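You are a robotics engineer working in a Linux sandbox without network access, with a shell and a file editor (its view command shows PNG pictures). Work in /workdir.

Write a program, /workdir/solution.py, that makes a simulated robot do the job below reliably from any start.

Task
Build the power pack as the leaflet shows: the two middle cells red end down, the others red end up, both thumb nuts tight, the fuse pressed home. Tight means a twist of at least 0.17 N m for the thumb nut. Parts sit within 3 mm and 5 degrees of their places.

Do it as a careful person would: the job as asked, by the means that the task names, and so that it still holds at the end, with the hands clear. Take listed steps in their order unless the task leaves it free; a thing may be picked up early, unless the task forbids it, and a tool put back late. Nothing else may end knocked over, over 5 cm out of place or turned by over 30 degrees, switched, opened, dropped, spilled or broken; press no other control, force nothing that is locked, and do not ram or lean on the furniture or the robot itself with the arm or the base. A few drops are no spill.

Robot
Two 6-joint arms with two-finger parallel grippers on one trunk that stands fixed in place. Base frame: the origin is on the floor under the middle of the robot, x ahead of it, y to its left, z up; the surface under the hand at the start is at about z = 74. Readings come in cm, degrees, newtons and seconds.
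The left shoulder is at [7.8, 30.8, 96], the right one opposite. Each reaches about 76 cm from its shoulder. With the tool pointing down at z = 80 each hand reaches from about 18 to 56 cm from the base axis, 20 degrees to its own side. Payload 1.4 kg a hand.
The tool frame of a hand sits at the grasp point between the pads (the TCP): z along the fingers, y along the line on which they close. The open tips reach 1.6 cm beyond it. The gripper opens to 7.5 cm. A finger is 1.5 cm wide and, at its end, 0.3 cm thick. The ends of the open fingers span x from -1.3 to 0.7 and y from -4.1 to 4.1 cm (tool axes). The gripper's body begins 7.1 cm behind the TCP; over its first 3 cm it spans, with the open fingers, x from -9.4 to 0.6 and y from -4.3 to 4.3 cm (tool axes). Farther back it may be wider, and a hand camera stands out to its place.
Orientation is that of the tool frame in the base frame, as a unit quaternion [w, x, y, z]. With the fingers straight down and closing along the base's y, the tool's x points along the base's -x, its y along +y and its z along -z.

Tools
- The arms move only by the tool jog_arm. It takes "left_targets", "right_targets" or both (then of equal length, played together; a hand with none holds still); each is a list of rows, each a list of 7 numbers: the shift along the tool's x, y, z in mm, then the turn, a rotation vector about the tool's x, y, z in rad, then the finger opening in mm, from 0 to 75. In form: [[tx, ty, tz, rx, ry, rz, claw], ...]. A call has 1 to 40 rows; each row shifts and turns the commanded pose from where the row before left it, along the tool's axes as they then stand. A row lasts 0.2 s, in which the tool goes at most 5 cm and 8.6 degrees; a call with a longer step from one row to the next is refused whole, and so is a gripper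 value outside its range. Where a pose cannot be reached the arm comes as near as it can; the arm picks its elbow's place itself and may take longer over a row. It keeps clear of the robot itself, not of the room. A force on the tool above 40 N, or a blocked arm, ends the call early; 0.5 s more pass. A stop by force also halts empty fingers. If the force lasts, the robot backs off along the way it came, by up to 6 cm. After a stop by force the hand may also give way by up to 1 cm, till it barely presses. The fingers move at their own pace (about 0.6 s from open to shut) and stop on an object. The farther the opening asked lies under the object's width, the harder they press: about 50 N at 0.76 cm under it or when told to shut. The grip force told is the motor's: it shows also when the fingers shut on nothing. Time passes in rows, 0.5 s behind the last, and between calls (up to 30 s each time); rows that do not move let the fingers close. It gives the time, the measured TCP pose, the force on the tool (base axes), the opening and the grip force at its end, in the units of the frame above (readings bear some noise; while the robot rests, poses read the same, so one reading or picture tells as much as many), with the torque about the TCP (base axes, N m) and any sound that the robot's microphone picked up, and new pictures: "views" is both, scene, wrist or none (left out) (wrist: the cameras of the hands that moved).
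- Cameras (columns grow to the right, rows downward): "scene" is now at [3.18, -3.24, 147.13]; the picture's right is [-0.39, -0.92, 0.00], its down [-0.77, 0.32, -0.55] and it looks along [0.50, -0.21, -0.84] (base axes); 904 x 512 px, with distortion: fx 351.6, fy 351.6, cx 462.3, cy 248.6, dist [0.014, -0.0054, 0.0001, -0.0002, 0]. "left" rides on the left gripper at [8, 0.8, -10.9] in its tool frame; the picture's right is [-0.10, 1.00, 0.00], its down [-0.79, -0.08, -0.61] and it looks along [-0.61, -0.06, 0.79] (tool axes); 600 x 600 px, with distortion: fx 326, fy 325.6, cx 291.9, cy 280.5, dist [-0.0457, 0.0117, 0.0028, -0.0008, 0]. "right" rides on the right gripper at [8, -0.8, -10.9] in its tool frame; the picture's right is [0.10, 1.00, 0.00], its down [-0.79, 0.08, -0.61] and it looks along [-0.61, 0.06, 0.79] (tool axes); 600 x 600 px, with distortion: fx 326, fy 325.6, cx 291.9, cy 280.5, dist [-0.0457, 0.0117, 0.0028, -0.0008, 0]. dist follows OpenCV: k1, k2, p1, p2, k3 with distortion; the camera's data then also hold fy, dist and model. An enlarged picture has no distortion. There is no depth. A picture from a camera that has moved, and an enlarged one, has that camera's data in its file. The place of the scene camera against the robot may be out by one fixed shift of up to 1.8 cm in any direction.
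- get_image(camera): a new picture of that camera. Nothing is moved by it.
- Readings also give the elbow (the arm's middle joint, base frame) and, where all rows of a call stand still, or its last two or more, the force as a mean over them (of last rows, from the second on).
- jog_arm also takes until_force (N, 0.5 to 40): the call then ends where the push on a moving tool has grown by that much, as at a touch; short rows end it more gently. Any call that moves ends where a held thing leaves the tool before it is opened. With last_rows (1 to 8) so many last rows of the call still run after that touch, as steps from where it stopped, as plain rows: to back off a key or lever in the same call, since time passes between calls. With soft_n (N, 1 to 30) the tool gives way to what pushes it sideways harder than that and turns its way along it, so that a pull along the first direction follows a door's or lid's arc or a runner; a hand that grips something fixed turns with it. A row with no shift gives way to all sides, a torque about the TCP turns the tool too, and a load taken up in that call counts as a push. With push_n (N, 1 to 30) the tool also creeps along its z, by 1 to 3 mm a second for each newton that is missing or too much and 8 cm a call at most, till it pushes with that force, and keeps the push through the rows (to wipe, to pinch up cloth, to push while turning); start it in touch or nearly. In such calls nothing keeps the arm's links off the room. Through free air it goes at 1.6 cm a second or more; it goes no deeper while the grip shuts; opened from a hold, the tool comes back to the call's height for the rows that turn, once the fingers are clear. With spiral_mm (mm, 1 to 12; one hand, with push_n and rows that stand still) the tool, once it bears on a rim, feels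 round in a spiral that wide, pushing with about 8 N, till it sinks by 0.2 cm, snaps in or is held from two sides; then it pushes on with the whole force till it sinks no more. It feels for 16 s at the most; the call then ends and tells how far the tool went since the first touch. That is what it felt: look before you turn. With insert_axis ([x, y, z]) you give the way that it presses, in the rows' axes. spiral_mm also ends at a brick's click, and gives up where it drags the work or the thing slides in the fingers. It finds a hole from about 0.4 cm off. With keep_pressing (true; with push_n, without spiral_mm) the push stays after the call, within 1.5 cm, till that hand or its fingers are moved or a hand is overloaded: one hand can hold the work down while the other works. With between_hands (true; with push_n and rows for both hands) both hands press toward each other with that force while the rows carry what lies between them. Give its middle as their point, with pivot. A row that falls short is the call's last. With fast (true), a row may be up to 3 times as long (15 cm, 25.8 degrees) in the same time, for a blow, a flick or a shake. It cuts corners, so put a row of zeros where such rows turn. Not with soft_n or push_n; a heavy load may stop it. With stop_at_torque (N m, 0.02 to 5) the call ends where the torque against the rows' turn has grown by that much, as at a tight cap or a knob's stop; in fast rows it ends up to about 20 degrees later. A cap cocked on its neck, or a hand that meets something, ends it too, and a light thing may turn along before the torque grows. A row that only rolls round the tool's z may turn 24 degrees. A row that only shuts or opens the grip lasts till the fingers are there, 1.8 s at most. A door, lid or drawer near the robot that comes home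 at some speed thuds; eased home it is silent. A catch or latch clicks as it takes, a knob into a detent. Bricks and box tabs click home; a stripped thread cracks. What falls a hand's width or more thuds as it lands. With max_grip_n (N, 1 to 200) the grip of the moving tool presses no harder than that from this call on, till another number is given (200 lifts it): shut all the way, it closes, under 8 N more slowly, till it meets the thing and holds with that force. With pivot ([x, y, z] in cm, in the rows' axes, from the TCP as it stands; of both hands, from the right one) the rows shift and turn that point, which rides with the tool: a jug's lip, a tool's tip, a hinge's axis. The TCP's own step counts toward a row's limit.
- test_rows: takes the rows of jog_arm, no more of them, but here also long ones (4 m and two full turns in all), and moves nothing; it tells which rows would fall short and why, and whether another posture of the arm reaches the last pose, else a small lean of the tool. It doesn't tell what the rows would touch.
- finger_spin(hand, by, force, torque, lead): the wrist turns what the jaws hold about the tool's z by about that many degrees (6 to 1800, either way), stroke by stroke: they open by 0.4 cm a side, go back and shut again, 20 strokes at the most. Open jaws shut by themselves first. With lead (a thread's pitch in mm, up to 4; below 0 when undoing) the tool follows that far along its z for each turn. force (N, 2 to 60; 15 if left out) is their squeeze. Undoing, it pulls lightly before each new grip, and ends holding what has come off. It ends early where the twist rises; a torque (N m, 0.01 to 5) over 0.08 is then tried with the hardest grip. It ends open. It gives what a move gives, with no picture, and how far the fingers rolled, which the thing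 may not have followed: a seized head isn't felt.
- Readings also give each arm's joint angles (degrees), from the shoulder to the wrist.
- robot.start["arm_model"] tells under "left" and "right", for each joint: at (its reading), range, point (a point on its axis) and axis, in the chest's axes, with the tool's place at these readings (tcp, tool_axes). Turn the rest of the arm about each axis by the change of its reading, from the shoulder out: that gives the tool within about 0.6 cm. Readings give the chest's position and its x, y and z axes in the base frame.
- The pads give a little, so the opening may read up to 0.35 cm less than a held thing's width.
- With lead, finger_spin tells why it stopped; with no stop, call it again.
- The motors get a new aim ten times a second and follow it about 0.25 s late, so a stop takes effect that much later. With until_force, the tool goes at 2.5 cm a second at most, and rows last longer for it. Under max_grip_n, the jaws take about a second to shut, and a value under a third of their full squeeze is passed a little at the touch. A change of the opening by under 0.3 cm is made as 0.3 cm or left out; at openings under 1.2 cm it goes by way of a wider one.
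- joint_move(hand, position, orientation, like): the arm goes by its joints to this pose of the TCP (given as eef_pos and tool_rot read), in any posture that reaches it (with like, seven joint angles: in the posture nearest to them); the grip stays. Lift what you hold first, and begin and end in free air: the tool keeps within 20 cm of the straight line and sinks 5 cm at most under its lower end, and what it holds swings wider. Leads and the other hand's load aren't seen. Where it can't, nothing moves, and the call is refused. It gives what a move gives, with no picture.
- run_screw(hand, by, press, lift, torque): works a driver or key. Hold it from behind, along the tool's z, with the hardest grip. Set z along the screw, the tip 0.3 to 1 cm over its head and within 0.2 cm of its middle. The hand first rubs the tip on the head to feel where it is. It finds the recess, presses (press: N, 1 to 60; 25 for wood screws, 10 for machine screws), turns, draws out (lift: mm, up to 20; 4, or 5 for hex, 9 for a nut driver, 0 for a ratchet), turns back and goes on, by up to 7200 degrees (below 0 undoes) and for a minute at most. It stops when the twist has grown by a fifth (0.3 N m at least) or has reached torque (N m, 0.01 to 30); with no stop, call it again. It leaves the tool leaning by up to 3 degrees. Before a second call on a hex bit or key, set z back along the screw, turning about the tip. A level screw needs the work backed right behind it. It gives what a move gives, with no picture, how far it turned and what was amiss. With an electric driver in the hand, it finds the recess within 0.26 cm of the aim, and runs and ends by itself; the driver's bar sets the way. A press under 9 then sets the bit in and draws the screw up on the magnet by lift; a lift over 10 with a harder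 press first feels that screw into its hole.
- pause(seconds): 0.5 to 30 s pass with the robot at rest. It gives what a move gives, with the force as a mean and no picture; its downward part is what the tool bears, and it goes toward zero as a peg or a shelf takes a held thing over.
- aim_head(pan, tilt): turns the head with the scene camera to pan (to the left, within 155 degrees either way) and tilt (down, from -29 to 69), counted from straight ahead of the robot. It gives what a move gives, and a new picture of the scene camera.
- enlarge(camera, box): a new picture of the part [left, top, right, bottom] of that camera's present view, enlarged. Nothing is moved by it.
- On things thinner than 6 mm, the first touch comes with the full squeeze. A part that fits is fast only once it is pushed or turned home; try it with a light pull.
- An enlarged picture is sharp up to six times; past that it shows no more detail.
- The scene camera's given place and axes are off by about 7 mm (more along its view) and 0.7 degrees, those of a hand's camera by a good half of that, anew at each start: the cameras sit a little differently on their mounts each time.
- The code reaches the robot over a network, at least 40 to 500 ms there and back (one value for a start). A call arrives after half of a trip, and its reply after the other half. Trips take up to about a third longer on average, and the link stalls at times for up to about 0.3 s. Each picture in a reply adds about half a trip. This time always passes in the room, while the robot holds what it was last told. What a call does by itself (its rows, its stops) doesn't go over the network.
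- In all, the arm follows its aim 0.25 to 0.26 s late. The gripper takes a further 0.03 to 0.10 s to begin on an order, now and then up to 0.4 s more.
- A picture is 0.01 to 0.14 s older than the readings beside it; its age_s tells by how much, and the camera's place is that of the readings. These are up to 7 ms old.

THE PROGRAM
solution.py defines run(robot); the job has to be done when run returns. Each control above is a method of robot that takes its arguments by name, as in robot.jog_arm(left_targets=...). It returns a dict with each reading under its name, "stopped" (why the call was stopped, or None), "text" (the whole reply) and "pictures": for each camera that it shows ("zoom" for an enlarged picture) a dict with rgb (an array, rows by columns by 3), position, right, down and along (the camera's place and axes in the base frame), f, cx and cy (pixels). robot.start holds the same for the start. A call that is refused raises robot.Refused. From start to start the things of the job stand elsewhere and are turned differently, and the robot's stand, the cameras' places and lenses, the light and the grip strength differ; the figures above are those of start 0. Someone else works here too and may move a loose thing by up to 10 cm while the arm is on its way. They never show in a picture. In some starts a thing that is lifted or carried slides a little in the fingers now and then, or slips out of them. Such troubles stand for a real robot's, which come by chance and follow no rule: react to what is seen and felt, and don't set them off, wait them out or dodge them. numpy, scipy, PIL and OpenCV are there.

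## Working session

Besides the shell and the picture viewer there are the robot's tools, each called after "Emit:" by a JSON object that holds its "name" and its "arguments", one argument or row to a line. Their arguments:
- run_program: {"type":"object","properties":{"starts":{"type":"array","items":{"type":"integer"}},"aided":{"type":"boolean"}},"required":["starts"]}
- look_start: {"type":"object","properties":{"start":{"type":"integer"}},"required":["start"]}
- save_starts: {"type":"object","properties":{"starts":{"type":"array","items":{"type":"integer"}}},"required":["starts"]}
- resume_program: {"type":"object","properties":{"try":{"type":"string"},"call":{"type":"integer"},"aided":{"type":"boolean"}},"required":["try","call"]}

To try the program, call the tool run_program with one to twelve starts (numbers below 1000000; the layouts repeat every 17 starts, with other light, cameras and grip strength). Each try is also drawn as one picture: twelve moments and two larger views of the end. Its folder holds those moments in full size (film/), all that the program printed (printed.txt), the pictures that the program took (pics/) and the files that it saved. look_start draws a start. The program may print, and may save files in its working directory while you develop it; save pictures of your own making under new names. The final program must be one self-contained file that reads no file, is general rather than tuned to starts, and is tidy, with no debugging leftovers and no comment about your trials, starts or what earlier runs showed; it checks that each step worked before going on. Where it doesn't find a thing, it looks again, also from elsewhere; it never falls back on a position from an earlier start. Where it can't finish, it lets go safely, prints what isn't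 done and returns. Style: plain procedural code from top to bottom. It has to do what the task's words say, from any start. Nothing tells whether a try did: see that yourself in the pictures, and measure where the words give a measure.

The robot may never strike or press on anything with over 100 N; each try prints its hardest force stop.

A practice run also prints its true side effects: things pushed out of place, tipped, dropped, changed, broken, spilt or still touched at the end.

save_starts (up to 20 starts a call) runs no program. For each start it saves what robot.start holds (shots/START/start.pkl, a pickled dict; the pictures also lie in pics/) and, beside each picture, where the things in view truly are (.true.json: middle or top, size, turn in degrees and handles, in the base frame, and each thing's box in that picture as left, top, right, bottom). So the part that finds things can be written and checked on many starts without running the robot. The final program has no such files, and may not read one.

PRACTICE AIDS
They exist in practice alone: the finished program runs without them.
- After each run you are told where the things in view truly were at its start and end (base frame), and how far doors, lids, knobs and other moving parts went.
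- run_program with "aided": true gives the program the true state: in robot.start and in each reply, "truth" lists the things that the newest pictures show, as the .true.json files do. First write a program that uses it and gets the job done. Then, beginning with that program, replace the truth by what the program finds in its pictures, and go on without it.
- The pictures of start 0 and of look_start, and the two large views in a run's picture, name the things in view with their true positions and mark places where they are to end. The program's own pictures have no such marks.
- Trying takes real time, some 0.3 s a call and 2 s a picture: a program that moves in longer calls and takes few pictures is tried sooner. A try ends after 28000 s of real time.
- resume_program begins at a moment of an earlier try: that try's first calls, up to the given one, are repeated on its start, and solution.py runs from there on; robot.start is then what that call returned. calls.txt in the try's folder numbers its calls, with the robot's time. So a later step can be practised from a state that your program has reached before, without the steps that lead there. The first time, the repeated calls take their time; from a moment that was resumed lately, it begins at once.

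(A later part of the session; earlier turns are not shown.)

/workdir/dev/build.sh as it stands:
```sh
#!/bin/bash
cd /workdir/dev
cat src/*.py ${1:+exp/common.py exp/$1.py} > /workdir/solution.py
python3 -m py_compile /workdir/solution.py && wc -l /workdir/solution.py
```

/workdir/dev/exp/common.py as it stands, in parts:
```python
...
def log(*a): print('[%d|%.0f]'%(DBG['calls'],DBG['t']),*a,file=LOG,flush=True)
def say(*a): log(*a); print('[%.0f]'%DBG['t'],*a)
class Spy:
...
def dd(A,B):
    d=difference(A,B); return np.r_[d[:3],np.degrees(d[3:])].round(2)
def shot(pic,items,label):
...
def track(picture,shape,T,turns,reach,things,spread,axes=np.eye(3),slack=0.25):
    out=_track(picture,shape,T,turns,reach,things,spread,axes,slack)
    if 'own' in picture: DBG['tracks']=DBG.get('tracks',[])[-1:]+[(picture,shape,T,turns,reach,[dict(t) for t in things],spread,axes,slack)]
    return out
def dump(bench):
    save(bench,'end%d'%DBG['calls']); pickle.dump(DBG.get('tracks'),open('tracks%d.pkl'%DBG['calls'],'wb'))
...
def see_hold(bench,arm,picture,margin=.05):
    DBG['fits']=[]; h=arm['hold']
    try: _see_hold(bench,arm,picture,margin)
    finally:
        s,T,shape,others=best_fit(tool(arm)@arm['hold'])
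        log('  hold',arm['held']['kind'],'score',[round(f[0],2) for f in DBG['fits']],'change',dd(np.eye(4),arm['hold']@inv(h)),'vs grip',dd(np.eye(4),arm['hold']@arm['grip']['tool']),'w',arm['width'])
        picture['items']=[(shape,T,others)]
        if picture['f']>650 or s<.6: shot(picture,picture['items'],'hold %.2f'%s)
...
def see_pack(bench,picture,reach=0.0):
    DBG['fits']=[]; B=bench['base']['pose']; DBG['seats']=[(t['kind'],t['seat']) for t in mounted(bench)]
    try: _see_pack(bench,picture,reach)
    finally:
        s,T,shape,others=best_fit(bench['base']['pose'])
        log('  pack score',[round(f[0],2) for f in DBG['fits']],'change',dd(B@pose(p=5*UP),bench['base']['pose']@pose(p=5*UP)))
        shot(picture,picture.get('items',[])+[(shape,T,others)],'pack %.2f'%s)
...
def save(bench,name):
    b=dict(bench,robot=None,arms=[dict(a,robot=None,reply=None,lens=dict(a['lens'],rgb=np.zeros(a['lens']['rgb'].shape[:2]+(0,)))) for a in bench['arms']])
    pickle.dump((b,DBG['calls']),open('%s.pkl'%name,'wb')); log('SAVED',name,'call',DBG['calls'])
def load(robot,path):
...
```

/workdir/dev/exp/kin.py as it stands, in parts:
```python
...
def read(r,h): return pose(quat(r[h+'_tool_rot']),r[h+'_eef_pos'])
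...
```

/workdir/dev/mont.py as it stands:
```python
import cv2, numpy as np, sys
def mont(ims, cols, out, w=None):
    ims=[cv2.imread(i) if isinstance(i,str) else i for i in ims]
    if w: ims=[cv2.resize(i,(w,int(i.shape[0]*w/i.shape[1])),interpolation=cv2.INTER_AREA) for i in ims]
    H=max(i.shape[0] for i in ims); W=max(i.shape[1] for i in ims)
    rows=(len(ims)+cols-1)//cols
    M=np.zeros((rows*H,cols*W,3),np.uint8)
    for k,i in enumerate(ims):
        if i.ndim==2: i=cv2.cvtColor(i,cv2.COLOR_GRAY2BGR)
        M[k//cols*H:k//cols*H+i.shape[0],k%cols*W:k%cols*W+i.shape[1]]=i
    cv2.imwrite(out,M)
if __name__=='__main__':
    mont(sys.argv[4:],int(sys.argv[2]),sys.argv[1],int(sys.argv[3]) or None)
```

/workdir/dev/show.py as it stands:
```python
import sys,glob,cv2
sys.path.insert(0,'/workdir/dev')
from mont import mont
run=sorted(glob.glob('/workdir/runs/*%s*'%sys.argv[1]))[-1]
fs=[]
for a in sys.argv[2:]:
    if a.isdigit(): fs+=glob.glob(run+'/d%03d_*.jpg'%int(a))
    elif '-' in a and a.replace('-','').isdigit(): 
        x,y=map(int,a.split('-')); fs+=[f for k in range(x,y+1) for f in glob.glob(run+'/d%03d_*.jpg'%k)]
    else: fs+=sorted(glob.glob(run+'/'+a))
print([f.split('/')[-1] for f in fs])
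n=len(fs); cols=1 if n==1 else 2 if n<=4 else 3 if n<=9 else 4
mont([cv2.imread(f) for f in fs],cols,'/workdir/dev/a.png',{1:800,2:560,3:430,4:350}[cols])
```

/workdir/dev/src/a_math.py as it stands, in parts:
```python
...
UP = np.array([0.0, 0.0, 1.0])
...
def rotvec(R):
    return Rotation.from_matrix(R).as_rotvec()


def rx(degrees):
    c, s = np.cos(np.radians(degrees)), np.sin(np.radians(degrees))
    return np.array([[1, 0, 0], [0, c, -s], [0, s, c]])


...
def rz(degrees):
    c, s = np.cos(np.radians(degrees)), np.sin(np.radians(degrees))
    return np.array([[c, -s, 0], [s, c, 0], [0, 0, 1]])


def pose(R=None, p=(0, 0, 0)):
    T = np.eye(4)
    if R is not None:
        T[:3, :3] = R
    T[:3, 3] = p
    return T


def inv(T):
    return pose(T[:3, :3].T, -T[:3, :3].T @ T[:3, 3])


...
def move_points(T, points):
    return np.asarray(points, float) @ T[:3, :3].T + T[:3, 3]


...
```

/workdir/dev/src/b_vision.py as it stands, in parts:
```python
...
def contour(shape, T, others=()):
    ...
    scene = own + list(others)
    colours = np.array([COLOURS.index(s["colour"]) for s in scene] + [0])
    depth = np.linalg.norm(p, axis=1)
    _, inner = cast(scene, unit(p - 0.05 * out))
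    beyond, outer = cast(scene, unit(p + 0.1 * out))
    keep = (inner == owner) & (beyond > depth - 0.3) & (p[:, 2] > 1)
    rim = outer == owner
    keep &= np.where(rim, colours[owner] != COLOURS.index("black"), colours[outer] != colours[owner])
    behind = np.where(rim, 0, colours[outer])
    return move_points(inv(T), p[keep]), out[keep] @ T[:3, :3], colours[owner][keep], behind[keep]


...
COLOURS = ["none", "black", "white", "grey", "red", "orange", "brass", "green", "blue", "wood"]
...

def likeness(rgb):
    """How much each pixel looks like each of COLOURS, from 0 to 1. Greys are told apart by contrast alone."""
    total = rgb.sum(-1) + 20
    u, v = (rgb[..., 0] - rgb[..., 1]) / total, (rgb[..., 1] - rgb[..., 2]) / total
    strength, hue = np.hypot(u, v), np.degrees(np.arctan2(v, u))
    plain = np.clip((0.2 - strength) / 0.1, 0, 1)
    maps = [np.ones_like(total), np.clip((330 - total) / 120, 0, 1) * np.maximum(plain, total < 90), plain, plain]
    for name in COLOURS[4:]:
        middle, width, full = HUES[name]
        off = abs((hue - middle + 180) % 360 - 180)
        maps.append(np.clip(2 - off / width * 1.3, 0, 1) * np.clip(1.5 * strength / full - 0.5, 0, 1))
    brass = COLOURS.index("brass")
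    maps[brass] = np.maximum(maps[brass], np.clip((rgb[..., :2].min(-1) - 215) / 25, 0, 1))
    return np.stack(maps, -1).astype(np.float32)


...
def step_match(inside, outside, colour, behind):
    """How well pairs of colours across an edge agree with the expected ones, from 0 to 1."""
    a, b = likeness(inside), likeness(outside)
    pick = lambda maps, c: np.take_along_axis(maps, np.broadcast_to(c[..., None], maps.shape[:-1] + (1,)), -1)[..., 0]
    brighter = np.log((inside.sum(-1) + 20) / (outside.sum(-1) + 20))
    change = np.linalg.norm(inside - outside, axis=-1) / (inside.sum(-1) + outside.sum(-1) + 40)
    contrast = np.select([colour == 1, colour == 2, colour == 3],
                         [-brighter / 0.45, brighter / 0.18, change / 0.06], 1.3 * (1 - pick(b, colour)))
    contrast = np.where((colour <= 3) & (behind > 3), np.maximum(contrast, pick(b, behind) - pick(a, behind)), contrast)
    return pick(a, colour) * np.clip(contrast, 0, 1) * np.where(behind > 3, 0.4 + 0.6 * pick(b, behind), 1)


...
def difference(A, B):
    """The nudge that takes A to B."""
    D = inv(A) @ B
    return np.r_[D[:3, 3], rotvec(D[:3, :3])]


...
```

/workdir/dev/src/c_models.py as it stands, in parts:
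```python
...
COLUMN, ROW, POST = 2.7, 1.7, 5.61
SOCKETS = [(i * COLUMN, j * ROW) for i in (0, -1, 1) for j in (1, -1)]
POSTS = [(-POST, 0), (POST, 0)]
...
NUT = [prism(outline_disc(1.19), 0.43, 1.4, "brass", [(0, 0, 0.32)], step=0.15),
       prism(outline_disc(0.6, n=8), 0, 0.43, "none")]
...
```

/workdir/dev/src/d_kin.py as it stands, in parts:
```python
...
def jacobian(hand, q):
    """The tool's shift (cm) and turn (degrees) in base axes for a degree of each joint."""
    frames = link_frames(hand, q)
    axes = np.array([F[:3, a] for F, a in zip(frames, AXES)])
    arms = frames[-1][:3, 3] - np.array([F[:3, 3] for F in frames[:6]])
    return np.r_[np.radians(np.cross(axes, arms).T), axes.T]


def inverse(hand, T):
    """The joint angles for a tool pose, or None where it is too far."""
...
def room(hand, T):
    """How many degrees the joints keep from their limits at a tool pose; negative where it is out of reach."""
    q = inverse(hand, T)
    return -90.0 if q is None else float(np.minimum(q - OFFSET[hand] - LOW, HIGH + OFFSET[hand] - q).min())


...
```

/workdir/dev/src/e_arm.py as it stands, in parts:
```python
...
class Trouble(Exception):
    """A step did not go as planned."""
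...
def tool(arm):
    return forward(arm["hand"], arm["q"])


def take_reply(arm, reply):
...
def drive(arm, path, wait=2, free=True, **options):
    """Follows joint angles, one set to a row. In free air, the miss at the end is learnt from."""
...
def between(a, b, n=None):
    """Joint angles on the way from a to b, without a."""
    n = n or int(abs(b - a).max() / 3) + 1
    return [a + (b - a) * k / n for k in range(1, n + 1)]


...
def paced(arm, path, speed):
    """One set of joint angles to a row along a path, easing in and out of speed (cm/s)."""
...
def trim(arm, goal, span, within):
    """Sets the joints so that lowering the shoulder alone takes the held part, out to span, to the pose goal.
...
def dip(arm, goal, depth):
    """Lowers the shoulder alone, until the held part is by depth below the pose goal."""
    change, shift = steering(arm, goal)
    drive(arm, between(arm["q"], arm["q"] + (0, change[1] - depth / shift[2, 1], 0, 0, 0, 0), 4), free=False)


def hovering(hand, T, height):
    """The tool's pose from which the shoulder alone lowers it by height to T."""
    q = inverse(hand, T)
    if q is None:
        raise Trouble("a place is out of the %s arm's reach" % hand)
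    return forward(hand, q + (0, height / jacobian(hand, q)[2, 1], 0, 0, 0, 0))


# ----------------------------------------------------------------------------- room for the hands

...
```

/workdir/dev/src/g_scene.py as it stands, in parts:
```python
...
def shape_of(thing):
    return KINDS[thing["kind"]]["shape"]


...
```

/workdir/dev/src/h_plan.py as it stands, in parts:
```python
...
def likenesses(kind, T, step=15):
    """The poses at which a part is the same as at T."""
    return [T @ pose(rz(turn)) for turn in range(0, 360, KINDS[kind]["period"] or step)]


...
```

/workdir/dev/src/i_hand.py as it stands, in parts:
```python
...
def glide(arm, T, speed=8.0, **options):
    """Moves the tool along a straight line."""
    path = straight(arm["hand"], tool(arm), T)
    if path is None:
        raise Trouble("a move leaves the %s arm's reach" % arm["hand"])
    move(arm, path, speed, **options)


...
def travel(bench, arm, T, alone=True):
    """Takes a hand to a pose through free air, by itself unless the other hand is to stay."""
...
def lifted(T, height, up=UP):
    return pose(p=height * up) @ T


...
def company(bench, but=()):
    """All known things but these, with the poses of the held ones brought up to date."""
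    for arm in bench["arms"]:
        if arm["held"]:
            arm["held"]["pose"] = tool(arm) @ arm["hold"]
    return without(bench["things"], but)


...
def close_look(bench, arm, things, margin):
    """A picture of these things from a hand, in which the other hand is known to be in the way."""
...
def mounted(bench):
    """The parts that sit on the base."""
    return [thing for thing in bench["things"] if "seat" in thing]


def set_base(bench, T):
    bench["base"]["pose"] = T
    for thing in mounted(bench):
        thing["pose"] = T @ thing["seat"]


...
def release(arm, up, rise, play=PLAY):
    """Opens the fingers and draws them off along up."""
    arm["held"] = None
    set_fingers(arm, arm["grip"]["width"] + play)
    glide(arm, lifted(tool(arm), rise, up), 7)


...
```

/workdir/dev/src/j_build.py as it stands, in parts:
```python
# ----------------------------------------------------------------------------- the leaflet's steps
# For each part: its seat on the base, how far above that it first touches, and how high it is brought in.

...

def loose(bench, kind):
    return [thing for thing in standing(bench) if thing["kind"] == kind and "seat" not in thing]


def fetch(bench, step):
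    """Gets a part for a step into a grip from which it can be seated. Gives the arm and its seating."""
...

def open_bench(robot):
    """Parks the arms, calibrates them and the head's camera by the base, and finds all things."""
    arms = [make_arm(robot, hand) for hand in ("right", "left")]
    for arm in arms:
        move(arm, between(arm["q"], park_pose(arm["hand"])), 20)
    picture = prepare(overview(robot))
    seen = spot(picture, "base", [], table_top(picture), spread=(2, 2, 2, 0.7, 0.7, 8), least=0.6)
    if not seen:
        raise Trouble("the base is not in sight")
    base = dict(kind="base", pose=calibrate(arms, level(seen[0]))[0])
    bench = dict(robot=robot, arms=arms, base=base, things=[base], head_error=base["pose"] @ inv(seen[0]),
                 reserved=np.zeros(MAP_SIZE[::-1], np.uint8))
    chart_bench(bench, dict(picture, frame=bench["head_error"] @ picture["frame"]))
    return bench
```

```bash
cd /workdir/dev; tail -2 ../runs/022_start9/log.txt; python3 - <<'E'
s=open('src/j_build.py').read()
a=s.index('# For each part: its seat'); b=s.index('def loose(')
s=s[:a]+'''# For each part: its seat on the base, how far above that it first touches, how high it is brought in,
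# and for a close fit, how far from its middle that fit lies.

def step(name, kind, at, entry, rise, span=None, R=None):
    return dict(name=name, kind=kind, seat=pose(R, at), entry=entry, rise=rise, span=span)


STEPS = [step("middle cell %d" % (k + 1), "cell", (*at, 7.7), 1.35, 7.5, R=rx(180)) for k, at in enumerate(SOCKETS[:2])]
STEPS += [step("outer cell %d" % (k + 1), "cell", (*at, 1.2), 1.35, 7.5) for k, at in enumerate(SOCKETS[2:])]
STEPS += [step("spacer frame", "frame", (0, 0, 6.25), 3.65, 5.2, POST),
          step("wide cap", "wide cap", (-COLUMN / 2, 0, 7.05), 0.65, 3.8, 3),
          step("narrow cap", "narrow cap", (COLUMN, 0, 7.05), 0.65, 3.8, 3),
          step("board", "board", (0, 0, 7.05), 2.85, 4.4, POST)]
STEPS += [step("thumb nut %d" % (k + 1), "nut", (*at, 8.65), 1.25, 3.5, 0.1) for k, at in enumerate(POSTS)]
STEPS += [step("fuse", "fuse", (0, 0, 8.73), 1.19, 3.5, 1.3)]
SHIFTS = [(0, 0)] * 2 + [r * rz(turn)[:2, 0] for r in (0.08, 0.15) for turn in (0, 180, 90, 270, 45, 225)]


'''+s[b:]
a=s.index('def open_bench(')
s=s[:a]+'''def height_over(bench, arm, seat):
    return (inv(bench["base"]["pose"]) @ tool(arm) @ arm["hold"])[2, 3] - seat[2, 3]


def over(bench, arm, seat, height, shift=(0, 0)):
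    """The tool's pose that has the held part at this height over its seat."""
    return bench["base"]["pose"] @ pose(p=(*shift, height)) @ seat @ inv(arm["hold"])


def sight(bench, arm, reach=0.0):
    """Measures the held part and the pack in one picture."""
    picture = close_look(bench, arm, [arm["held"], bench["base"]], 0.5 + reach)
    see_hold(bench, arm, picture)
    see_pack(bench, picture, reach)


def bring(bench, arm, step, seating):
    """Brings the held part over its seat, looking past it at the pack on the way. Gives the seat that suits the grip."""
    seat = min(likenesses(step["kind"], step["seat"], 5),
               key=lambda A: np.linalg.norm(difference(bench["base"]["pose"] @ A, seating["part"])[3:]))
    aside = 8 if step["kind"] in ("frame", "wide cap", "board") else 0
    views = [over(bench, arm, seat, step["rise"]) @ pose(p=(0, y, 0)) for y in (-aside, aside)]
    travel(bench, arm, max(views, key=lambda T: room(arm["hand"], T) - 0.01 * T[0, 3]))
    sight(bench, arm, 2.0)
    glide(arm, over(bench, arm, seat, step["rise"]))
    return seat


def enter(bench, arm, step, seat, shift):
    """Lines the held part up just over where it first touches, and lowers it a little. Tells whether it went in."""
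    entry = step["entry"]
    if step["span"]:
        glide(arm, hovering(arm["hand"], over(bench, arm, seat, entry, shift), 0.6), 5)
        for tries in range(7):
            sight(bench, arm)
            goal = over(bench, arm, seat, entry, shift) @ arm["hold"]
            if not trim(arm, goal, step["span"], 0.055 + 0.008 * tries):
                break
        dip(arm, goal, 0.8)
    else:
        glide(arm, over(bench, arm, seat, entry + 0.5, shift))
        sight(bench, arm)
        glide(arm, over(bench, arm, seat, entry - 0.7, shift), 3, free=False)
    return height_over(bench, arm, seat) < entry - 0.27


def sink(bench, arm, seat):
    """Lowers a part that has gone in, stage by stage. Tells whether it got down to its seat."""
    start = height_over(bench, arm, seat)
    for height in np.linspace(start, -0.25, max(int(start / 1.1), 0) + 2)[1:]:
        glide(arm, over(bench, arm, seat, height), 3, free=False)
        if height_over(bench, arm, seat) > height + 0.55:
            return False
    return True


'''+s[a:]
open('src/j_build.py','w').write(s)
E
cat >> exp/common.py <<'E'
def seat_miss(bench,arm,seat):
    P=inv(bench['base']['pose'])@tool(arm)@arm['hold']
    return np.r_[P[:3,3]-seat[:3,3],np.degrees(rotvec(P[:3,:3]@seat[:3,:3].T))].round(2)
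_enter=enter
def enter(bench,arm,step,seat,shift):
    ok=_enter(bench,arm,step,seat,shift); log(' ENTER',step['name'],np.round(shift,2),ok,seat_miss(bench,arm,seat),arm['reply'][arm['hand']+'_force']); return ok
_sink=sink
def sink(bench,arm,seat):
    ok=_sink(bench,arm,seat); log(' SINK',ok,seat_miss(bench,arm,seat),arm['reply'][arm['hand']+'_force']); return ok
E
cat > exp/e15.py <<'E'
def run(robot):
    robot=Spy(robot); bench=load(robot,FROM) if FROM else open_bench(robot); save(bench,'s%d'%len(mounted(bench))); base=bench['base']
    for k,step in list(enumerate(STEPS[:11]))[len(mounted(bench)):]:
        try:
            arm,way=fetch(bench,step); save(bench,'f%d'%k); part=arm['held']
            if k==10: return
            seat=bring(bench,arm,step,way)
            for n,shift in enumerate(SHIFTS[:5]):
                if enter(bench,arm,step,seat,shift) and sink(bench,arm,seat): break
            else: say('FAIL',step['name']); sight(bench,arm); dump(bench); return
            sight(bench,arm); part['seat']=seat; set_base(bench,base['pose'])
            release(arm,UP,4.0,1.0)
            p=close_look(bench,arm,[base],1); see_pack(bench,p,1)
            T,sc=track(p,shape_of(part),base['pose']@seat,(0,),1,company(bench,[part]),(.5,.5,.4,3,3,5),slack=.15)
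            say(step['name'],'seated',n,round(sc,2),dd(base['pose']@seat,T))
            save(bench,'s%d'%(k+1))
        except Trouble as e:
            say('TROUBLE',e); dump(bench); return
FROM='/workdir/runs/022_start9/s7.pkl'
E
./build.sh e15
```

```text
[264|553]   pack score [0.71] change [-0.09  0.   -0.09  0.01 -0.12 -0.04]
[264|553] SAVED s7 call 264
1766 /workdir/solution.py
```

Emit:
{"name": "resume_program", "arguments": {
  "try": "022_start9",
  "call": 264
}}

```text
start 9: the program ran to its end; ended at 692 s after 74 calls; force stops 0; side effects: bp nut is still touched; picture: runs/023_start9/film.png
truly, at the start (base frame, cm): pack base middle [36.7, -3.4, 78.9], turned -87.0 degrees; cell middle [38.5, 26.1, 77.2], turned 122.0 degrees; cell middle [44.0, 13.4, 77.6], turned -102.0 degrees; cell middle [43.1, 8.9, 77.6], turned -102.0 degrees; cell middle [39.7, 19.0, 77.6], turned -102.0 degrees; cell middle [38.7, 14.5, 77.6], turned -102.0 degrees; cell middle [25.5, -0.1, 77.2], turned 32.0 degrees; spacer frame middle [23.7, 17.6, 74.4], turned -92.0 degrees; wide contact cap middle [47.0, -6.9, 74.6], turned 167.0 degrees; narrow contact cap middle [29.0, -15.8, 74.6], turned 83.0 degrees; protection board middle [35.1, -40.3, 75.4], turned -60.0 degrees; thumb nut middle [20.6, 3.2, 74.7], turned -110.0 degrees; thumb nut middle [30.3, -27.0, 74.7], turned 180.0 degrees; fuse middle [47.7, -25.0, 74.4], turned -97.0 degrees; board rest middle [37.2, -22.2, 75.0], turned -90.0 degrees; cell holder middle [41.4, 14.0, 74.8], turned -102.0 degrees
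truly, at the end (base frame, cm): pack base middle [36.7, -3.4, 78.9], turned -87.0 degrees; cell middle [38.3, -3.4, 78.5], turned -88.0 degrees; cell middle [38.5, -6.1, 78.5], turned 171.0 degrees; cell middle [35.1, -6.2, 78.5], turned -174.0 degrees; cell middle [34.9, -0.8, 78.5], turned 171.0 degrees; cell middle [35.0, -3.6, 78.5], turned 92.0 degrees; spacer frame middle [36.7, -3.5, 80.6], turned -87.0 degrees; wide contact cap middle [36.6, -2.1, 81.7], turned -87.0 degrees; narrow contact cap middle [36.8, -6.2, 81.7], turned 93.0 degrees; protection board middle [36.7, -3.5, 82.4], turned -87.0 degrees; thumb nut middle [20.6, 3.2, 74.7], turned -110.0 degrees; thumb nut middle [30.5, -26.9, 77.8], turned 180.0 degrees; fuse middle [47.7, -25.0, 74.4], turned -97.0 degrees; board rest middle [37.2, -22.2, 75.0], turned -90.0 degrees; blue plug middle [23.1, 41.5, 74.6], turned -90.0 degrees; white plug middle [22.9, 37.0, 74.6], turned -90.0 degrees
[591] wide cap seated 0 0.72 [ 0.05 -0.03 -0.04 -0.43 -0.26 -0.15]
[630] narrow cap seated 0 0.58 [ 0.02 -0.   -0.03  0.38  0.44  0.28]
[679] board seated 0 0.98 [ 0.02 -0.03  0.01 -0.73 -0.46 -0.16]
```

```bash
cd /workdir/runs/023_start9; cut -c1-170 log.txt
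```

```text
[264|0] SAVED s7 call 264
[264|0] > pick_up wide cap right
[266|559]   locate wide cap True [0.99] moved [-0.07 -0.14  0.01] turn [ 0.46 -0.36 -0.02] at [46.62 -7.46 74.01]
[268|564]   grasp right wide cap lean 10 miss [ 0.13 -0.1   0.13  0.34  0.32 -0.18] w 5.82 q [28. 55. 74. 43.  7. 41.]
[270|566]   hold wide cap score [0.99, 1.0] change [ 0.01 -0.   -0.    0.06  0.36 -0.22] vs grip [ 0.14 -0.    0.13  0.06  0.68 -0.22] w 5.82
[270|566] SAVED f7 call 270
[272|572]   hold wide cap score [0.96] change [-0. -0. -0. -0.  0.  0.] vs grip [ 0.14 -0.    0.13  0.06  0.68 -0.22] w 5.82
[272|572]   pack score [0.83] change [-0.19 -0.06  0.08 -0.09 -0.13  0.11]
[275|578]   hold wide cap score [0.94, 0.94] change [-0.  0. -0.  0.  0. -0.] vs grip [ 0.14 -0.    0.13  0.06  0.68 -0.22] w 5.82
[275|578]   pack score [0.71] change [ 0.22  0.08 -0.1  -0.02  0.45 -0.16]
[275|578]    trim [-0.31  0.05] -0.01 above 0.79
[277|582]   hold wide cap score [0.99] change [ 0. -0.  0. -0. -0. -0.] vs grip [ 0.14 -0.    0.13  0.06  0.68 -0.22] w 5.82
[277|582]   pack score [0.73] change [ 0.01  0.01 -0.02 -0.01 -0.02 -0.  ]
[277|582]    trim [-0.03  0.03] -0.01 above 0.8
[278|585]  ENTER wide cap [0 0] True [ 0.02 -0.1   0.16 -0.52 -0.8   0.15] [-0.9, -0.4, 0.9]
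[279|587]  SINK True [ 0.02  0.04  0.15  0.04  0.08 -0.14] [2.4, 2.3, 2.6]
[280|587]   hold wide cap score [0.98] change [ 0.  0.  0. -0.  0. -0.] vs grip [ 0.14 -0.    0.13  0.06  0.68 -0.22] w 5.82
[280|587]   pack score [0.71] change [ 0.02 -0.02  0.07  0.01 -0.02  0.03]
[283|591]   pack score [0.73] change [ 0.01  0.05  0.09 -0.21 -0.58 -0.11]
[283|591] wide cap seated 0 0.72 [ 0.05 -0.03 -0.04 -0.43 -0.26 -0.15]
[283|591] SAVED s8 call 283
[283|591] > pick_up narrow cap right
[285|595]   locate narrow cap True [0.86] moved [-0.19  0.17 -0.06] turn [ 0.55 -0.07  0.11] at [ 28.48 -16.02  73.95]
[285|595]   locate rest True [0.98] moved [-0.25  0.25 -0.06] turn [ 0.01 -0.18 -0.65] at [ 36.63 -22.44  73.9 ]
[288|602]   grasp right narrow cap lean 10 miss [ 0.04 -0.13 -0.01 -0.03  0.09 -0.05] w 5.82 q [ 34.  21. 136.  16.  -8. -48.]
[290|604]   hold narrow cap score [0.23, 0.99] change [-0.05 -0.   -0.07 -0.11  0.11 -0.38] vs grip [-0.01 -0.   -0.08 -0.1   0.2  -0.38] w 5.82
[290|604] SAVED f8 call 290
[292|608]   hold narrow cap score [0.97] change [ 0.  0.  0.  0.  0. -0.] vs grip [-0.01 -0.   -0.08 -0.1   0.2  -0.38] w 5.82
[292|608]   pack score [0.8] change [-0.11 -0.11 -0.04  0.43  0.4   0.23]
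[295|614]   hold narrow cap score [0.96] change [-0. -0. -0.  0. -0. -0.] vs grip [-0.01 -0.   -0.08 -0.1   0.2  -0.38] w 5.82
[295|614]   pack score [0.81] change [-0.04 -0.08 -0.03 -0.07  0.05  0.11]
[295|614]    trim [0.11 0.06] -0.09 above 0.83
[297|617]   hold narrow cap score [0.93, 0.93] change [-0.  0. -0. -0. -0. -0.] vs grip [-0.01 -0.   -0.08 -0.1   0.2  -0.38] w 5.82
[297|617]   pack score [0.82] change [ 0.15  0.12 -0.02 -0.08  0.04 -0.34]
[297|617]    trim [-0.41  0.03] -0.1 above 0.83
[299|621]   hold narrow cap score [0.98] change [-0. -0. -0.  0. -0. -0.] vs grip [-0.01 -0.   -0.08 -0.1   0.2  -0.38] w 5.82
[299|621]   pack score [0.81] change [ 0.    0.01  0.01 -0.    0.08  0.06]
[299|621]    trim [0.06 0.02] -0.11 above 0.83
[300|624]  ENTER narrow cap [0 0] True [ 0.12 -0.12  0.12 -0.64 -0.64 -0.22] [1.3, 1.0, 0.3]
[301|626]  SINK True [-0.01 -0.02  0.05 -0.02  0.08  0.3 ] [0.2, 0.5, 0.6]
[302|626]   hold narrow cap score [0.9, 0.91] change [ 0.  0.  0. -0.  0. -0.] vs grip [-0.01 -0.   -0.08 -0.1   0.2  -0.38] w 5.82
[302|626]   pack score [0.82] change [ 0.01 -0.02  0.03 -0.06 -0.01 -0.03]
[305|630]   pack score [0.76] change [-0.02  0.05 -0.02 -0.12 -0.14  0.05]
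[305|630] narrow cap seated 0 0.58 [ 0.02 -0.   -0.03  0.38  0.44  0.28]
[305|630] SAVED s9 call 305
[305|630] > pick_up board right
[307|635]   locate board True [0.97] moved [-0.39 -0.21 -0.32] turn [-0.44 -0.65  0.02] at [ 34.11 -40.82  73.96]
[310|641]   grasp right board lean 10 miss [-0.07 -0.09 -0.14  0.34 -0.48  0.11] w 3.33 q [-18.  25. 126.  24.  -6. -48.]
[312|644]   hold board score [0.72, 0.92] change [-0.02 -0.   -0.04  0.3   0.17 -0.04] vs grip [-0.09 -0.   -0.18  0.3  -0.31 -0.04] w 3.33
[312|644] SAVED f9 call 312
[314|648]   hold board score [0.91, 0.92] change [-0. -0. -0.  0.  0. -0.] vs grip [-0.09 -0.   -0.18  0.3  -0.31 -0.04] w 3.33
[314|648]   pack score [0.85] change [ 0.14 -0.16 -0.06  0.16 -0.91 -0.  ]
[317|654]   hold board score [0.92, 0.92] change [-0.  0. -0.  0.  0.  0.] vs grip [-0.09 -0.   -0.18  0.3  -0.31 -0.04] w 3.33
[317|654]   pack score [0.76] change [-0.22  0.03  0.07 -0.22  0.36  0.35]
[317|654]    trim [ 0.16 -0.23] -0.1 above 0.41
[319|657]   hold board score [0.91, 0.92] change [-0. -0.  0.  0.  0.  0.] vs grip [-0.09 -0.   -0.18  0.3  -0.31 -0.04] w 3.33
[319|657]   pack score [0.78] change [ 0.19  0.13 -0.03  0.   -0.09 -0.29]
[319|657]    trim [-0.41  0.17] -0.12 above 0.42
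[321|661]   hold board score [0.91, 0.91] change [ 0. -0.  0. -0. -0.  0.] vs grip [-0.09 -0.   -0.18  0.3  -0.31 -0.04] w 3.33
[321|661]   pack score [0.76] change [-0.04 -0.05  0.02 -0.04  0.05  0.06]
[321|661]    trim [-0.02 -0.08] -0.11 above 0.42
[323|664]   hold board score [0.93, 0.93] change [ 0. -0.  0.  0. -0.  0.] vs grip [-0.09 -0.   -0.18  0.3  -0.31 -0.04] w 3.33
[323|664]   pack score [0.76] change [ 0.    0.02 -0.03  0.06 -0.05 -0.1 ]
[323|664]    trim [-0.02  0.03] -0.1 above 0.42
[324|667]  ENTER board [0 0] True [ 0.05 -0.12  2.27 -0.18 -0.52 -0.03] [1.2, 1.4, 0.5]
[327|674]  SINK True [ 0.02 -0.05 -0.08 -0.17 -0.07  0.12] [1.1, 1.3, 1.4]
[328|674]   hold board score [0.94, 0.93] change [-0. -0. -0.  0.  0.  0.] vs grip [-0.09 -0.   -0.18  0.3  -0.31 -0.04] w 3.33
[328|674]   pack score [0.66] change [-0.04 -0.02 -0.03  0.02 -0.07  0.19]
[331|679]   pack score [0.78] change [ 0.03  0.02 -0.03  0.5   0.51 -0.  ]
[331|679] board seated 0 0.98 [ 0.02 -0.03  0.01 -0.73 -0.46 -0.16]
[331|679] SAVED s10 call 331
[331|679] > pick_up nut right
[333|683]   locate nut True [0.79] moved [-0.54  0.02  0.17] turn [-0.15  0.37  1.7 ] at [ 29.33 -27.3   74.2 ]
[333|683]   locate rest True [0.88] moved [-0.24 -0.06  0.01] turn [ 0.   -0.16  1.52] at [ 36.39 -22.5   73.91]
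[336|690]   grasp right nut lean 0 miss [-0.06 -0.07  0.   -0.03  0.13 -0.32] w 2.27 q [  7.  24. 133.  23.   0.  -1.]
[338|692]   hold nut score [0.48, 0.49, 0.48, 0.43, 0.49, 0.49] change [-0.03 -0.01  0.02  0.1   1.14  0.01] vs grip [-0.09 -0.01  0.02  0.1   1.28  0.01] w 2.27
[338|692] SAVED f10 call 338
```

```bash
cd /workdir/dev; ls ../runs/023_start9/d*.jpg | wc -l; python3 show.py 023_start9 'd*_323.jpg' 'd*_331.jpg' 'd*_333.jpg' 'd*_338.jpg'
```

```text
25
['d021_323.jpg', 'd023_331.jpg', 'd024_333.jpg', 'd025_338.jpg']
```

View /workdir/dev/a.png

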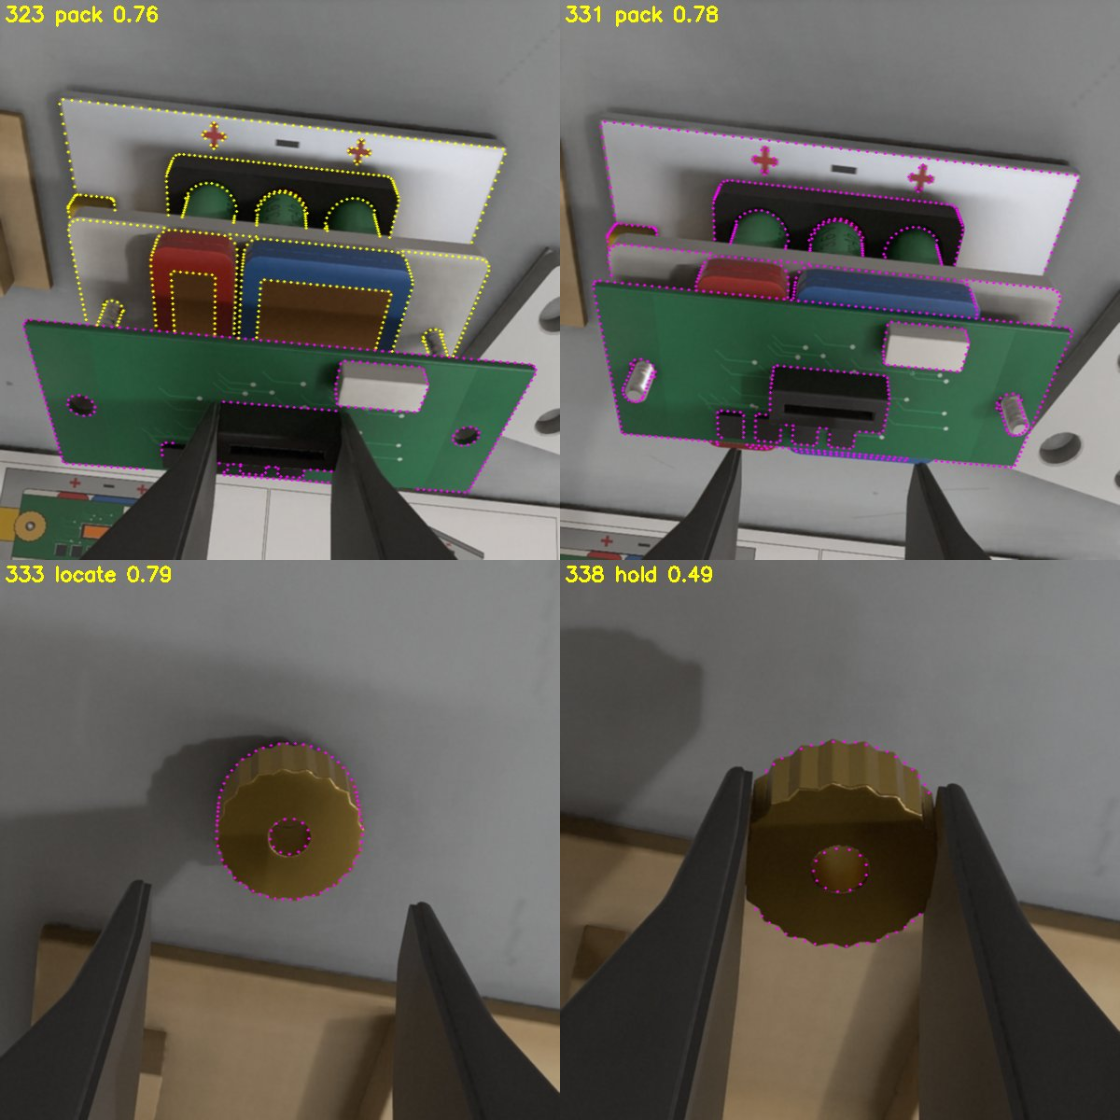

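```bash
cd /workdir/dev; python3 - <<'E'
s=open('src/b_vision.py').read()
s=s.replace('''def likeness(rgb):
    """How much each pixel looks like each of COLOURS, from 0 to 1. Greys are told apart by contrast alone."""
    total = rgb.sum(-1) + 20
    u, v = (rgb[..., 0] - rgb[..., 1]) / total, (rgb[..., 1] - rgb[..., 2]) / total
''','''def tint(rgb):
    """Red less green and green less blue, whatever the brightness."""
    return -np.diff(rgb, axis=-1) / (rgb.sum(-1, keepdims=True) + 20)


def likeness(rgb):
    """How much each pixel looks like each of COLOURS, from 0 to 1. Greys are told apart by contrast alone."""
    total, (u, v) = rgb.sum(-1) + 20, np.moveaxis(tint(rgb), -1, 0)
''')
s=s.replace('''    contrast = np.select([colour == 1, colour == 2, colour == 3],
                         [-brighter / 0.45, brighter / 0.18, change / 0.06], 1.3 * (1 - pick(b, colour)))
''','''    hue_step = np.maximum(1.3 * (1 - pick(b, colour)), np.linalg.norm(tint(inside) - tint(outside), axis=-1) / 0.07 - 0.6)
    contrast = np.select([colour == 1, colour == 2, (colour == 3) | (colour == behind)],
                         [-brighter / 0.45, brighter / 0.18, change / 0.06], hue_step)
''')
s=s.replace('''    behind = np.where(rim, 0, colours[outer])
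    return move_points(inv(T), p[keep]), out[keep] @ T[:3, :3], colours[owner][keep], behind[keep]''','''    return move_points(inv(T), p[keep]), out[keep] @ T[:3, :3], colours[owner][keep], colours[outer][keep]''')
open('src/b_vision.py','w').write(s)
s=open('src/j_build.py').read()
s=s.replace('''        glide(arm, hovering(arm["hand"], over(bench, arm, seat, entry, shift), 0.6), 5)
''','''        hover(arm, over(bench, arm, seat, entry, shift), 0.6)
''')
open('src/j_build.py','w').write(s)
s=open('src/e_arm.py').read()
a=s.index('def hovering('); b=s.index('# ----------------------------------------------------------------------------- room for the hands')
s=s[:a]+'''def hover(arm, T, height):
    """Goes to where the shoulder alone lowers the tool by height to T. The turret has play, so it comes from one side."""
    q = inverse(arm["hand"], T)
    if q is None:
        raise Trouble("a place is out of the %s arm's reach" % arm["hand"])
    q[1] += height / jacobian(arm["hand"], q)[2, 1]
    away = q + (0.9, -1.2, 0, 0, 0, 0)
    drive(arm, [*paced(arm, between(arm["q"], away), 6), *between(away, q, 4)])


'''+s[b:]
open('src/e_arm.py','w').write(s)
E
cat > exp/e16.py <<'E'
def run(robot):
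    robot=Spy(robot); bench=load(robot,'/workdir/runs/023_start9/f10.pkl'); base=bench['base']; step=STEPS[10]
    arm,way=fetch(bench,step); part=arm['held']; h=arm['hand']
    seat=bring(bench,arm,step,way)
    for n,shift in enumerate(SHIFTS[:4]):
        ok=enter(bench,arm,step,seat,shift); sight(bench,arm); say(ok,seat_miss(bench,arm,seat))
        if ok: break
    save(bench,'n0')
    for k in range(3):
        r=robot.finger_spin(hand=h,by=360,force=15,lead=1.0,torque=.25); take_reply(arm,r); arm.update(aim=arm['q']-arm['offset'],adrift=True,claw=arm['width'])
        say(r['text'][:700]); say(seat_miss(bench,arm,seat),arm['q'].round())
        arm['held']=None; p=close_look(bench,arm,[part,base],.5); see_pack(bench,p,1)
        T,sc=track(p,NUT,base['pose']@lifted(seat,.7),(0,),1,company(bench,[part]),(.02,.02,.02,.5,.5,.5),base['pose'][:3,:3]@rx(90),slack=.15)
        shot(p,[(NUT,T,[])],'nut'); say(sc,dd(base['pose']@seat,T)); arm['held']=part
E
./build.sh e16
```

```text
1767 /workdir/solution.py
```

Emit:
{"name": "resume_program", "arguments": {
  "try": "023_start9",
  "call": 338
}}

```text
start 9: the program ran to its end; ended at 788 s after 19 calls; force stops 0; side effects: bp board is still touched; bp nut is still touched; picture: runs/024_start9/film.png
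truly, at the start (base frame, cm): pack base middle [36.7, -3.4, 78.9], turned -87.0 degrees; cell middle [38.5, 26.1, 77.2], turned 122.0 degrees; cell middle [44.0, 13.4, 77.6], turned -102.0 degrees; cell middle [43.1, 8.9, 77.6], turned -102.0 degrees; cell middle [39.7, 19.0, 77.6], turned -102.0 degrees; cell middle [38.7, 14.5, 77.6], turned -102.0 degrees; cell middle [25.5, -0.1, 77.2], turned 32.0 degrees; spacer frame middle [23.7, 17.6, 74.4], turned -92.0 degrees; wide contact cap middle [47.0, -6.9, 74.6], turned 167.0 degrees; narrow contact cap middle [29.0, -15.8, 74.6], turned 83.0 degrees; protection board middle [35.1, -40.3, 75.4], turned -60.0 degrees; thumb nut middle [20.6, 3.2, 74.7], turned -110.0 degrees; thumb nut middle [30.3, -27.0, 74.7], turned 180.0 degrees; fuse middle [47.7, -25.0, 74.4], turned -97.0 degrees; board rest middle [37.2, -22.2, 75.0], turned -90.0 degrees; cell holder middle [41.4, 14.0, 74.8], turned -102.0 degrees
truly, at the end (base frame, cm): pack base middle [36.4, -3.5, 79.0], turned -87.0 degrees; cell middle [34.8, -6.3, 78.6], turned -173.0 degrees; cell middle [37.9, -0.6, 78.6], turned 172.0 degrees; cell middle [34.6, -0.9, 78.6], turned 171.0 degrees; cell middle [34.7, -3.6, 78.6], turned 92.0 degrees; spacer frame middle [36.4, -3.5, 80.6], turned -87.0 degrees; wide contact cap middle [36.3, -2.1, 81.9], turned -87.0 degrees; narrow contact cap middle [36.5, -6.2, 81.7], turned 93.0 degrees; protection board middle [36.3, -3.5, 82.7], turned -86.0 degrees; thumb nut middle [20.6, 3.2, 74.7], turned -110.0 degrees; thumb nut middle [36.1, 2.1, 83.8], turned 124.0 degrees; fuse middle [47.7, -25.0, 74.4], turned -97.0 degrees; cell holder middle [41.3, 13.9, 74.8], turned -103.0 degrees; leaflet middle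 [61.9, -1.5, 87.3], turned -90.0 degrees; blue plug middle [23.1, 41.5, 74.6], turned -90.0 degrees; board rest middle [37.2, -22.2, 75.0], turned -90.0 degrees

left_tool_rot: [0.004, 0.008, 1.0, 0.003]
left_force: [-0.8, 0.6, -0.4]
left_mean force: [-0.19, 0.08, 0.05]
left_ft_torque: [0.02, 0.0, -0.02]
left_grip_width: 2.8
left_grip_force: 0.1
left_joint angles: [-37.1, -4.4, 0.0, 104.0, 79.8, 89.9, -38.0]
left_elbow: [5.99, 30.0, 122.29]
right_eef_pos: [36.43, 2.91, 84.35]
right_tool_rot: [-0.022, 0.62, 0.784, 0.0]
right_force: [-6.2, -5.4, 4.1]
right_mean force: [-6.03, -5.8, 4.01]
right_ft_torque: [0.06, -0.03, -0.13]
right_grip_width: 3.64
right_grip_force: 11.1
right_joint angles: [41.3, 39.6, 0.0, 82.9, 57.9, 87.5, 118.0]
right_elbow: [20.1, -17.6, 116.32]
chest position: [-0.02, 0.01, 96.01]
[780] [ -0.2    0.08  -0.7   -1.15   3.5  143.86] [ 41.  40.  83.  59.  -2. 119.]
[780] 0.8761175966673702 [ 0.09 -0.16  0.54  0.11 -0.17 -0.03]
[784] time_s: 783.6
left_eef_pos: [21.87, 45.33, 100.06]
left_tool_rot: [0.004, 0.008, 1.0, 0.003]
left_force: [-0.2, 0.9, 0.4]
left_mean force: [0.11, -0.01, 0.19]
left_ft_torque: [0.01, -0.04, -0.04]
left_grip_width: 2.8
left_grip_force: 0.0
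left_joint angles: [-37.1, -4.4, 0.0, 104.0, 79.8, 89.9, -38.0]
left_elbow: [5.99, 30.0, 122.29]
right_eef_pos: [36.53, 2.83, 84.35]
right_tool_rot: [-0.022, 0.62, 0.784, 0.0]
right_force: [-4.6, -4.8, 4.3]
right_mean force: [-4.67, -3.83, 4.3]
right_ft_torque: [0.01, -0.14, -0.14]
right_grip_width: 3.61
right_grip_force: 16.9
right_joint angles: [41.2, 39.7, 0.0, 82.8, 58.0, 87.5, 117.9]
right_elbow: [20.2, -17.6, 116.29]
chest position: [-0.02, 0.01, 96.01
[784] [  0.09   0.77  -0.65  -1.23   3.89 143.3 ] [ 40.  40.  83.  59.  -2. 119.]
[784] 0.8721924673140783 [ 0.08 -0.16  0.55  0.01 -0.14 -0.01]
[787] time_s: 787.3
left_eef_pos: [21.87, 45.33, 100.06]
left_tool_rot: [0.004, 0.008, 1.0, 0.003]
left_force: [1.0, 0.1, 0.3]
left_mean force: [0.02, 0.23, 0.11]
left_ft_torque: [0.0, -0.01, 0.02]
left_grip_width: 2.8
left_grip_force: 0.0
left_joint angles: [-37.1, -4.4, 0.0, 104.0, 79.8, 89.9, -38.0]
left_elbow: [5.99, 30.0, 122.29]
right_eef_pos: [36.53, 2.84, 84.36]
right_tool_rot: [-0.021, 0.62, 0.784, 0.0]
right_force: [-3.0, -1.5, 4.1]
right_mean force: [-3.23, -2.37, 3.99]
right_ft_torque: [0.03, -0.2, -0.14]
right_grip_width: 3.61
right_grip_force: 18.9
right_joint angles: [41.3, 39.7, 0.0, 82.8, 58.0, 87.6, 117.9]
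right_elbow: [20.2, -17.6, 116.29]
chest position: [-0.02, 0.01, 96.01]
ch
[787] [  0.02   0.69  -0.64  -1.28   3.93 143.31] [ 41.  40.  83.  59.  -2. 119.]
[787] 0.8548855004477096 [ 0.08 -0.16  0.55  0.14 -0.23 -0.03]
```

```bash
cd /workdir/runs/024_start9; cut -c1-600 log.txt | grep -v "^left\|^right\|^chest\|^head"
```

```text
[340|698]   hold nut score [0.77, 0.82] change [-0.03  0.    0.08  0.1  -0.86  0.03] vs grip [-0.11 -0.01  0.1   0.2   0.42  0.05] w 2.27
[340|698]   pack score [0.86] change [-0.15  0.02  0.11 -0.41  0.37 -0.12]
[343|704]   hold nut score [0.77, 0.77] change [-0. -0. -0. -0.  0.  0.] vs grip [-0.11 -0.01  0.1   0.2   0.42  0.05] w 2.27
[343|704]   pack score [0.84] change [ 0.11  0.04 -0.02 -0.01 -0.07 -0.06]
[343|704]    trim [-0.09 -0.1 ] 0.08 above 0.66
[345|708]   hold nut score [0.77, 0.77] change [-0. -0. -0. -0.  0. -0.] vs grip [-0.11 -0.01  0.1   0.2   0.42  0.05] w 2.27
[345|708]   pack score [0.84] change [-0.    0.03  0.01  0.03  0.03  0.02]
[345|708]    trim [-0.07 -0.12] 0.09 above 0.67
[347|711]   hold nut score [0.75, 0.76] change [-0. -0.  0.  0.  0.  0.] vs grip [-0.11 -0.01  0.1   0.2   0.42  0.05] w 2.27
[347|711]   pack score [0.84] change [-0.01 -0.03  0.01  0.05 -0.08 -0.07]
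[347|711]    trim [-0.12 -0.05] 0.09 above 0.69
[349|715]   hold nut score [0.77, 0.78] change [-0. -0.  0.  0.  0.  0.] vs grip [-0.11 -0.01  0.1   0.2   0.42  0.05] w 2.27
[349|715]   pack score [0.84] change [ 0.02 -0.   -0.01 -0.02  0.02 -0.06]
[349|715]    trim [ 0.03 -0.05] 0.09 above 0.68
[350|718]  ENTER thumb nut 1 [0 0] True [ 0.04  0.01  0.6  -0.27 -0.05  0.1 ] [-2.9, -2.4, -0.6]
[351|718]   hold nut score [0.66, 0.68, 0.61, 0.64, 0.6, 0.66] change [ 0. -0.  0.  0.  0.  0.] vs grip [-0.11 -0.01  0.1   0.2   0.42  0.05] w 2.27
[351|718]   pack score [0.84] change [ 0.07 -0.04 -0.01 -0.1  -0.    0.1 ]
[351|718] True [-0.04  0.04  0.61 -0.17 -0.05 -0.  ]
[351|718] SAVED n0 call 351
[352|780] STOP finger_spin the grip shut on nothing
[352|780] TEXT time_s: 779.8 | left_eef_pos: [21.86, 45.34, 100.06] | left_tool_rot: [0.004, 0.008, 1.0, 0.003] | left_force: [-0.8, 0.6, -0.4] | left_mean force: [-0.19, 0.08, 0.05] | left_ft_torque: [0.02, 0.0, -0.02] | left_grip_width: 2.8 | left_grip_force: 0.1 | left_joint angles: [-37.1, -4.4, 0.0, 104.0, 79.8, 89.9, -38.0] | left_elbow: [5.99, 30.0, 122.29] | right_eef_pos: [36.43, 2.91, 84.35] | right_tool_rot: [-0.022, 0.62, 0.784, 0.0] | right_force: [-6.2, -5.4, 4.1] | right_mean force: [-6.03, -5.8, 4.01] | right_ft_torque: [0.06, -0.03, -0.13] | right_grip_width: 3.64 | right_grip
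[352|780] time_s: 779.8
[352|780] [ -0.2    0.08  -0.7   -1.15   3.5  143.86] [ 41.  40.  83.  59.  -2. 119.]
[353|780]   pack score [0.2, 0.54, 0.49] change [-0.2  -0.53 -0.05  0.3  -0.02  0.55]
[353|780] 0.8761175966673702 [ 0.09 -0.16  0.54  0.11 -0.17 -0.03]
[354|784] STOP finger_spin the jaws are shut, and hold nothing
[354|784] TEXT time_s: 783.6 | left_eef_pos: [21.87, 45.33, 100.06] | left_tool_rot: [0.004, 0.008, 1.0, 0.003] | left_force: [-0.2, 0.9, 0.4] | left_mean force: [0.11, -0.01, 0.19] | left_ft_torque: [0.01, -0.04, -0.04] | left_grip_width: 2.8 | left_grip_force: 0.0 | left_joint angles: [-37.1, -4.4, 0.0, 104.0, 79.8, 89.9, -38.0] | left_elbow: [5.99, 30.0, 122.29] | right_eef_pos: [36.53, 2.83, 84.35] | right_tool_rot: [-0.022, 0.62, 0.784, 0.0] | right_force: [-4.6, -4.8, 4.3] | right_mean force: [-4.67, -3.83, 4.3] | right_ft_torque: [0.01, -0.14, -0.14] | right_grip_width: 3.61 | right_gri
[354|784] time_s: 783.6
[354|784] [  0.09   0.77  -0.65  -1.23   3.89 143.3 ] [ 40.  40.  83.  59.  -2. 119.]
[355|784]   pack score [0.55, 0.54, 0.55] change [ 0.07  0.09 -0.    0.13 -0.05  0.  ]
[355|784] 0.8721924673140783 [ 0.08 -0.16  0.55  0.01 -0.14 -0.01]
[356|787] STOP finger_spin the jaws are shut, and hold nothing
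[356|787] TEXT time_s: 787.3 | left_eef_pos: [21.87, 45.33, 100.06] | left_tool_rot: [0.004, 0.008, 1.0, 0.003] | left_force: [1.0, 0.1, 0.3] | left_mean force: [0.02, 0.23, 0.11] | left_ft_torque: [0.0, -0.01, 0.02] | left_grip_width: 2.8 | left_grip_force: 0.0 | left_joint angles: [-37.1, -4.4, 0.0, 104.0, 79.8, 89.9, -38.0] | left_elbow: [5.99, 30.0, 122.29] | right_eef_pos: [36.53, 2.84, 84.36] | right_tool_rot: [-0.021, 0.62, 0.784, 0.0] | right_force: [-3.0, -1.5, 4.1] | right_mean force: [-3.23, -2.37, 3.99] | right_ft_torque: [0.03, -0.2, -0.14] | right_grip_width: 3.61 | right_grip_fo
[356|787] time_s: 787.3
ch
[356|787] [  0.02   0.69  -0.64  -1.28   3.93 143.31] [ 41.  40.  83.  59.  -2. 119.]
[357|787]   pack score [0.55, 0.54, 0.51] change [-0.01  0.01  0.01  0.07 -0.07  0.04]
[357|787] 0.8548855004477096 [ 0.08 -0.16  0.55  0.14 -0.23 -0.03]
```

```bash
cd /workdir/runs/024_start9; grep -n "finger_spin" calls.txt | cut -c1-400; ls film; cd ../../dev; python3 show.py 024_start9 'd*_349.jpg' 'd*_351.jpg' 'd*_353.jpg'
```

```text
352:352 779.8 s finger_spin
354:354 783.6 s finger_spin
356:356 787.3 s finger_spin
00_553s.png
01_585s.png
02_585s.png
03_617s.png
04_617s.png
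05_651s.png
06_651s.png
07_686s.png
08_686s.png
09_780s.png
10_780s.png
11_788s.png
['d005_349.jpg', 'd006_351.jpg', 'd007_353.jpg', 'd008_353.jpg']
```

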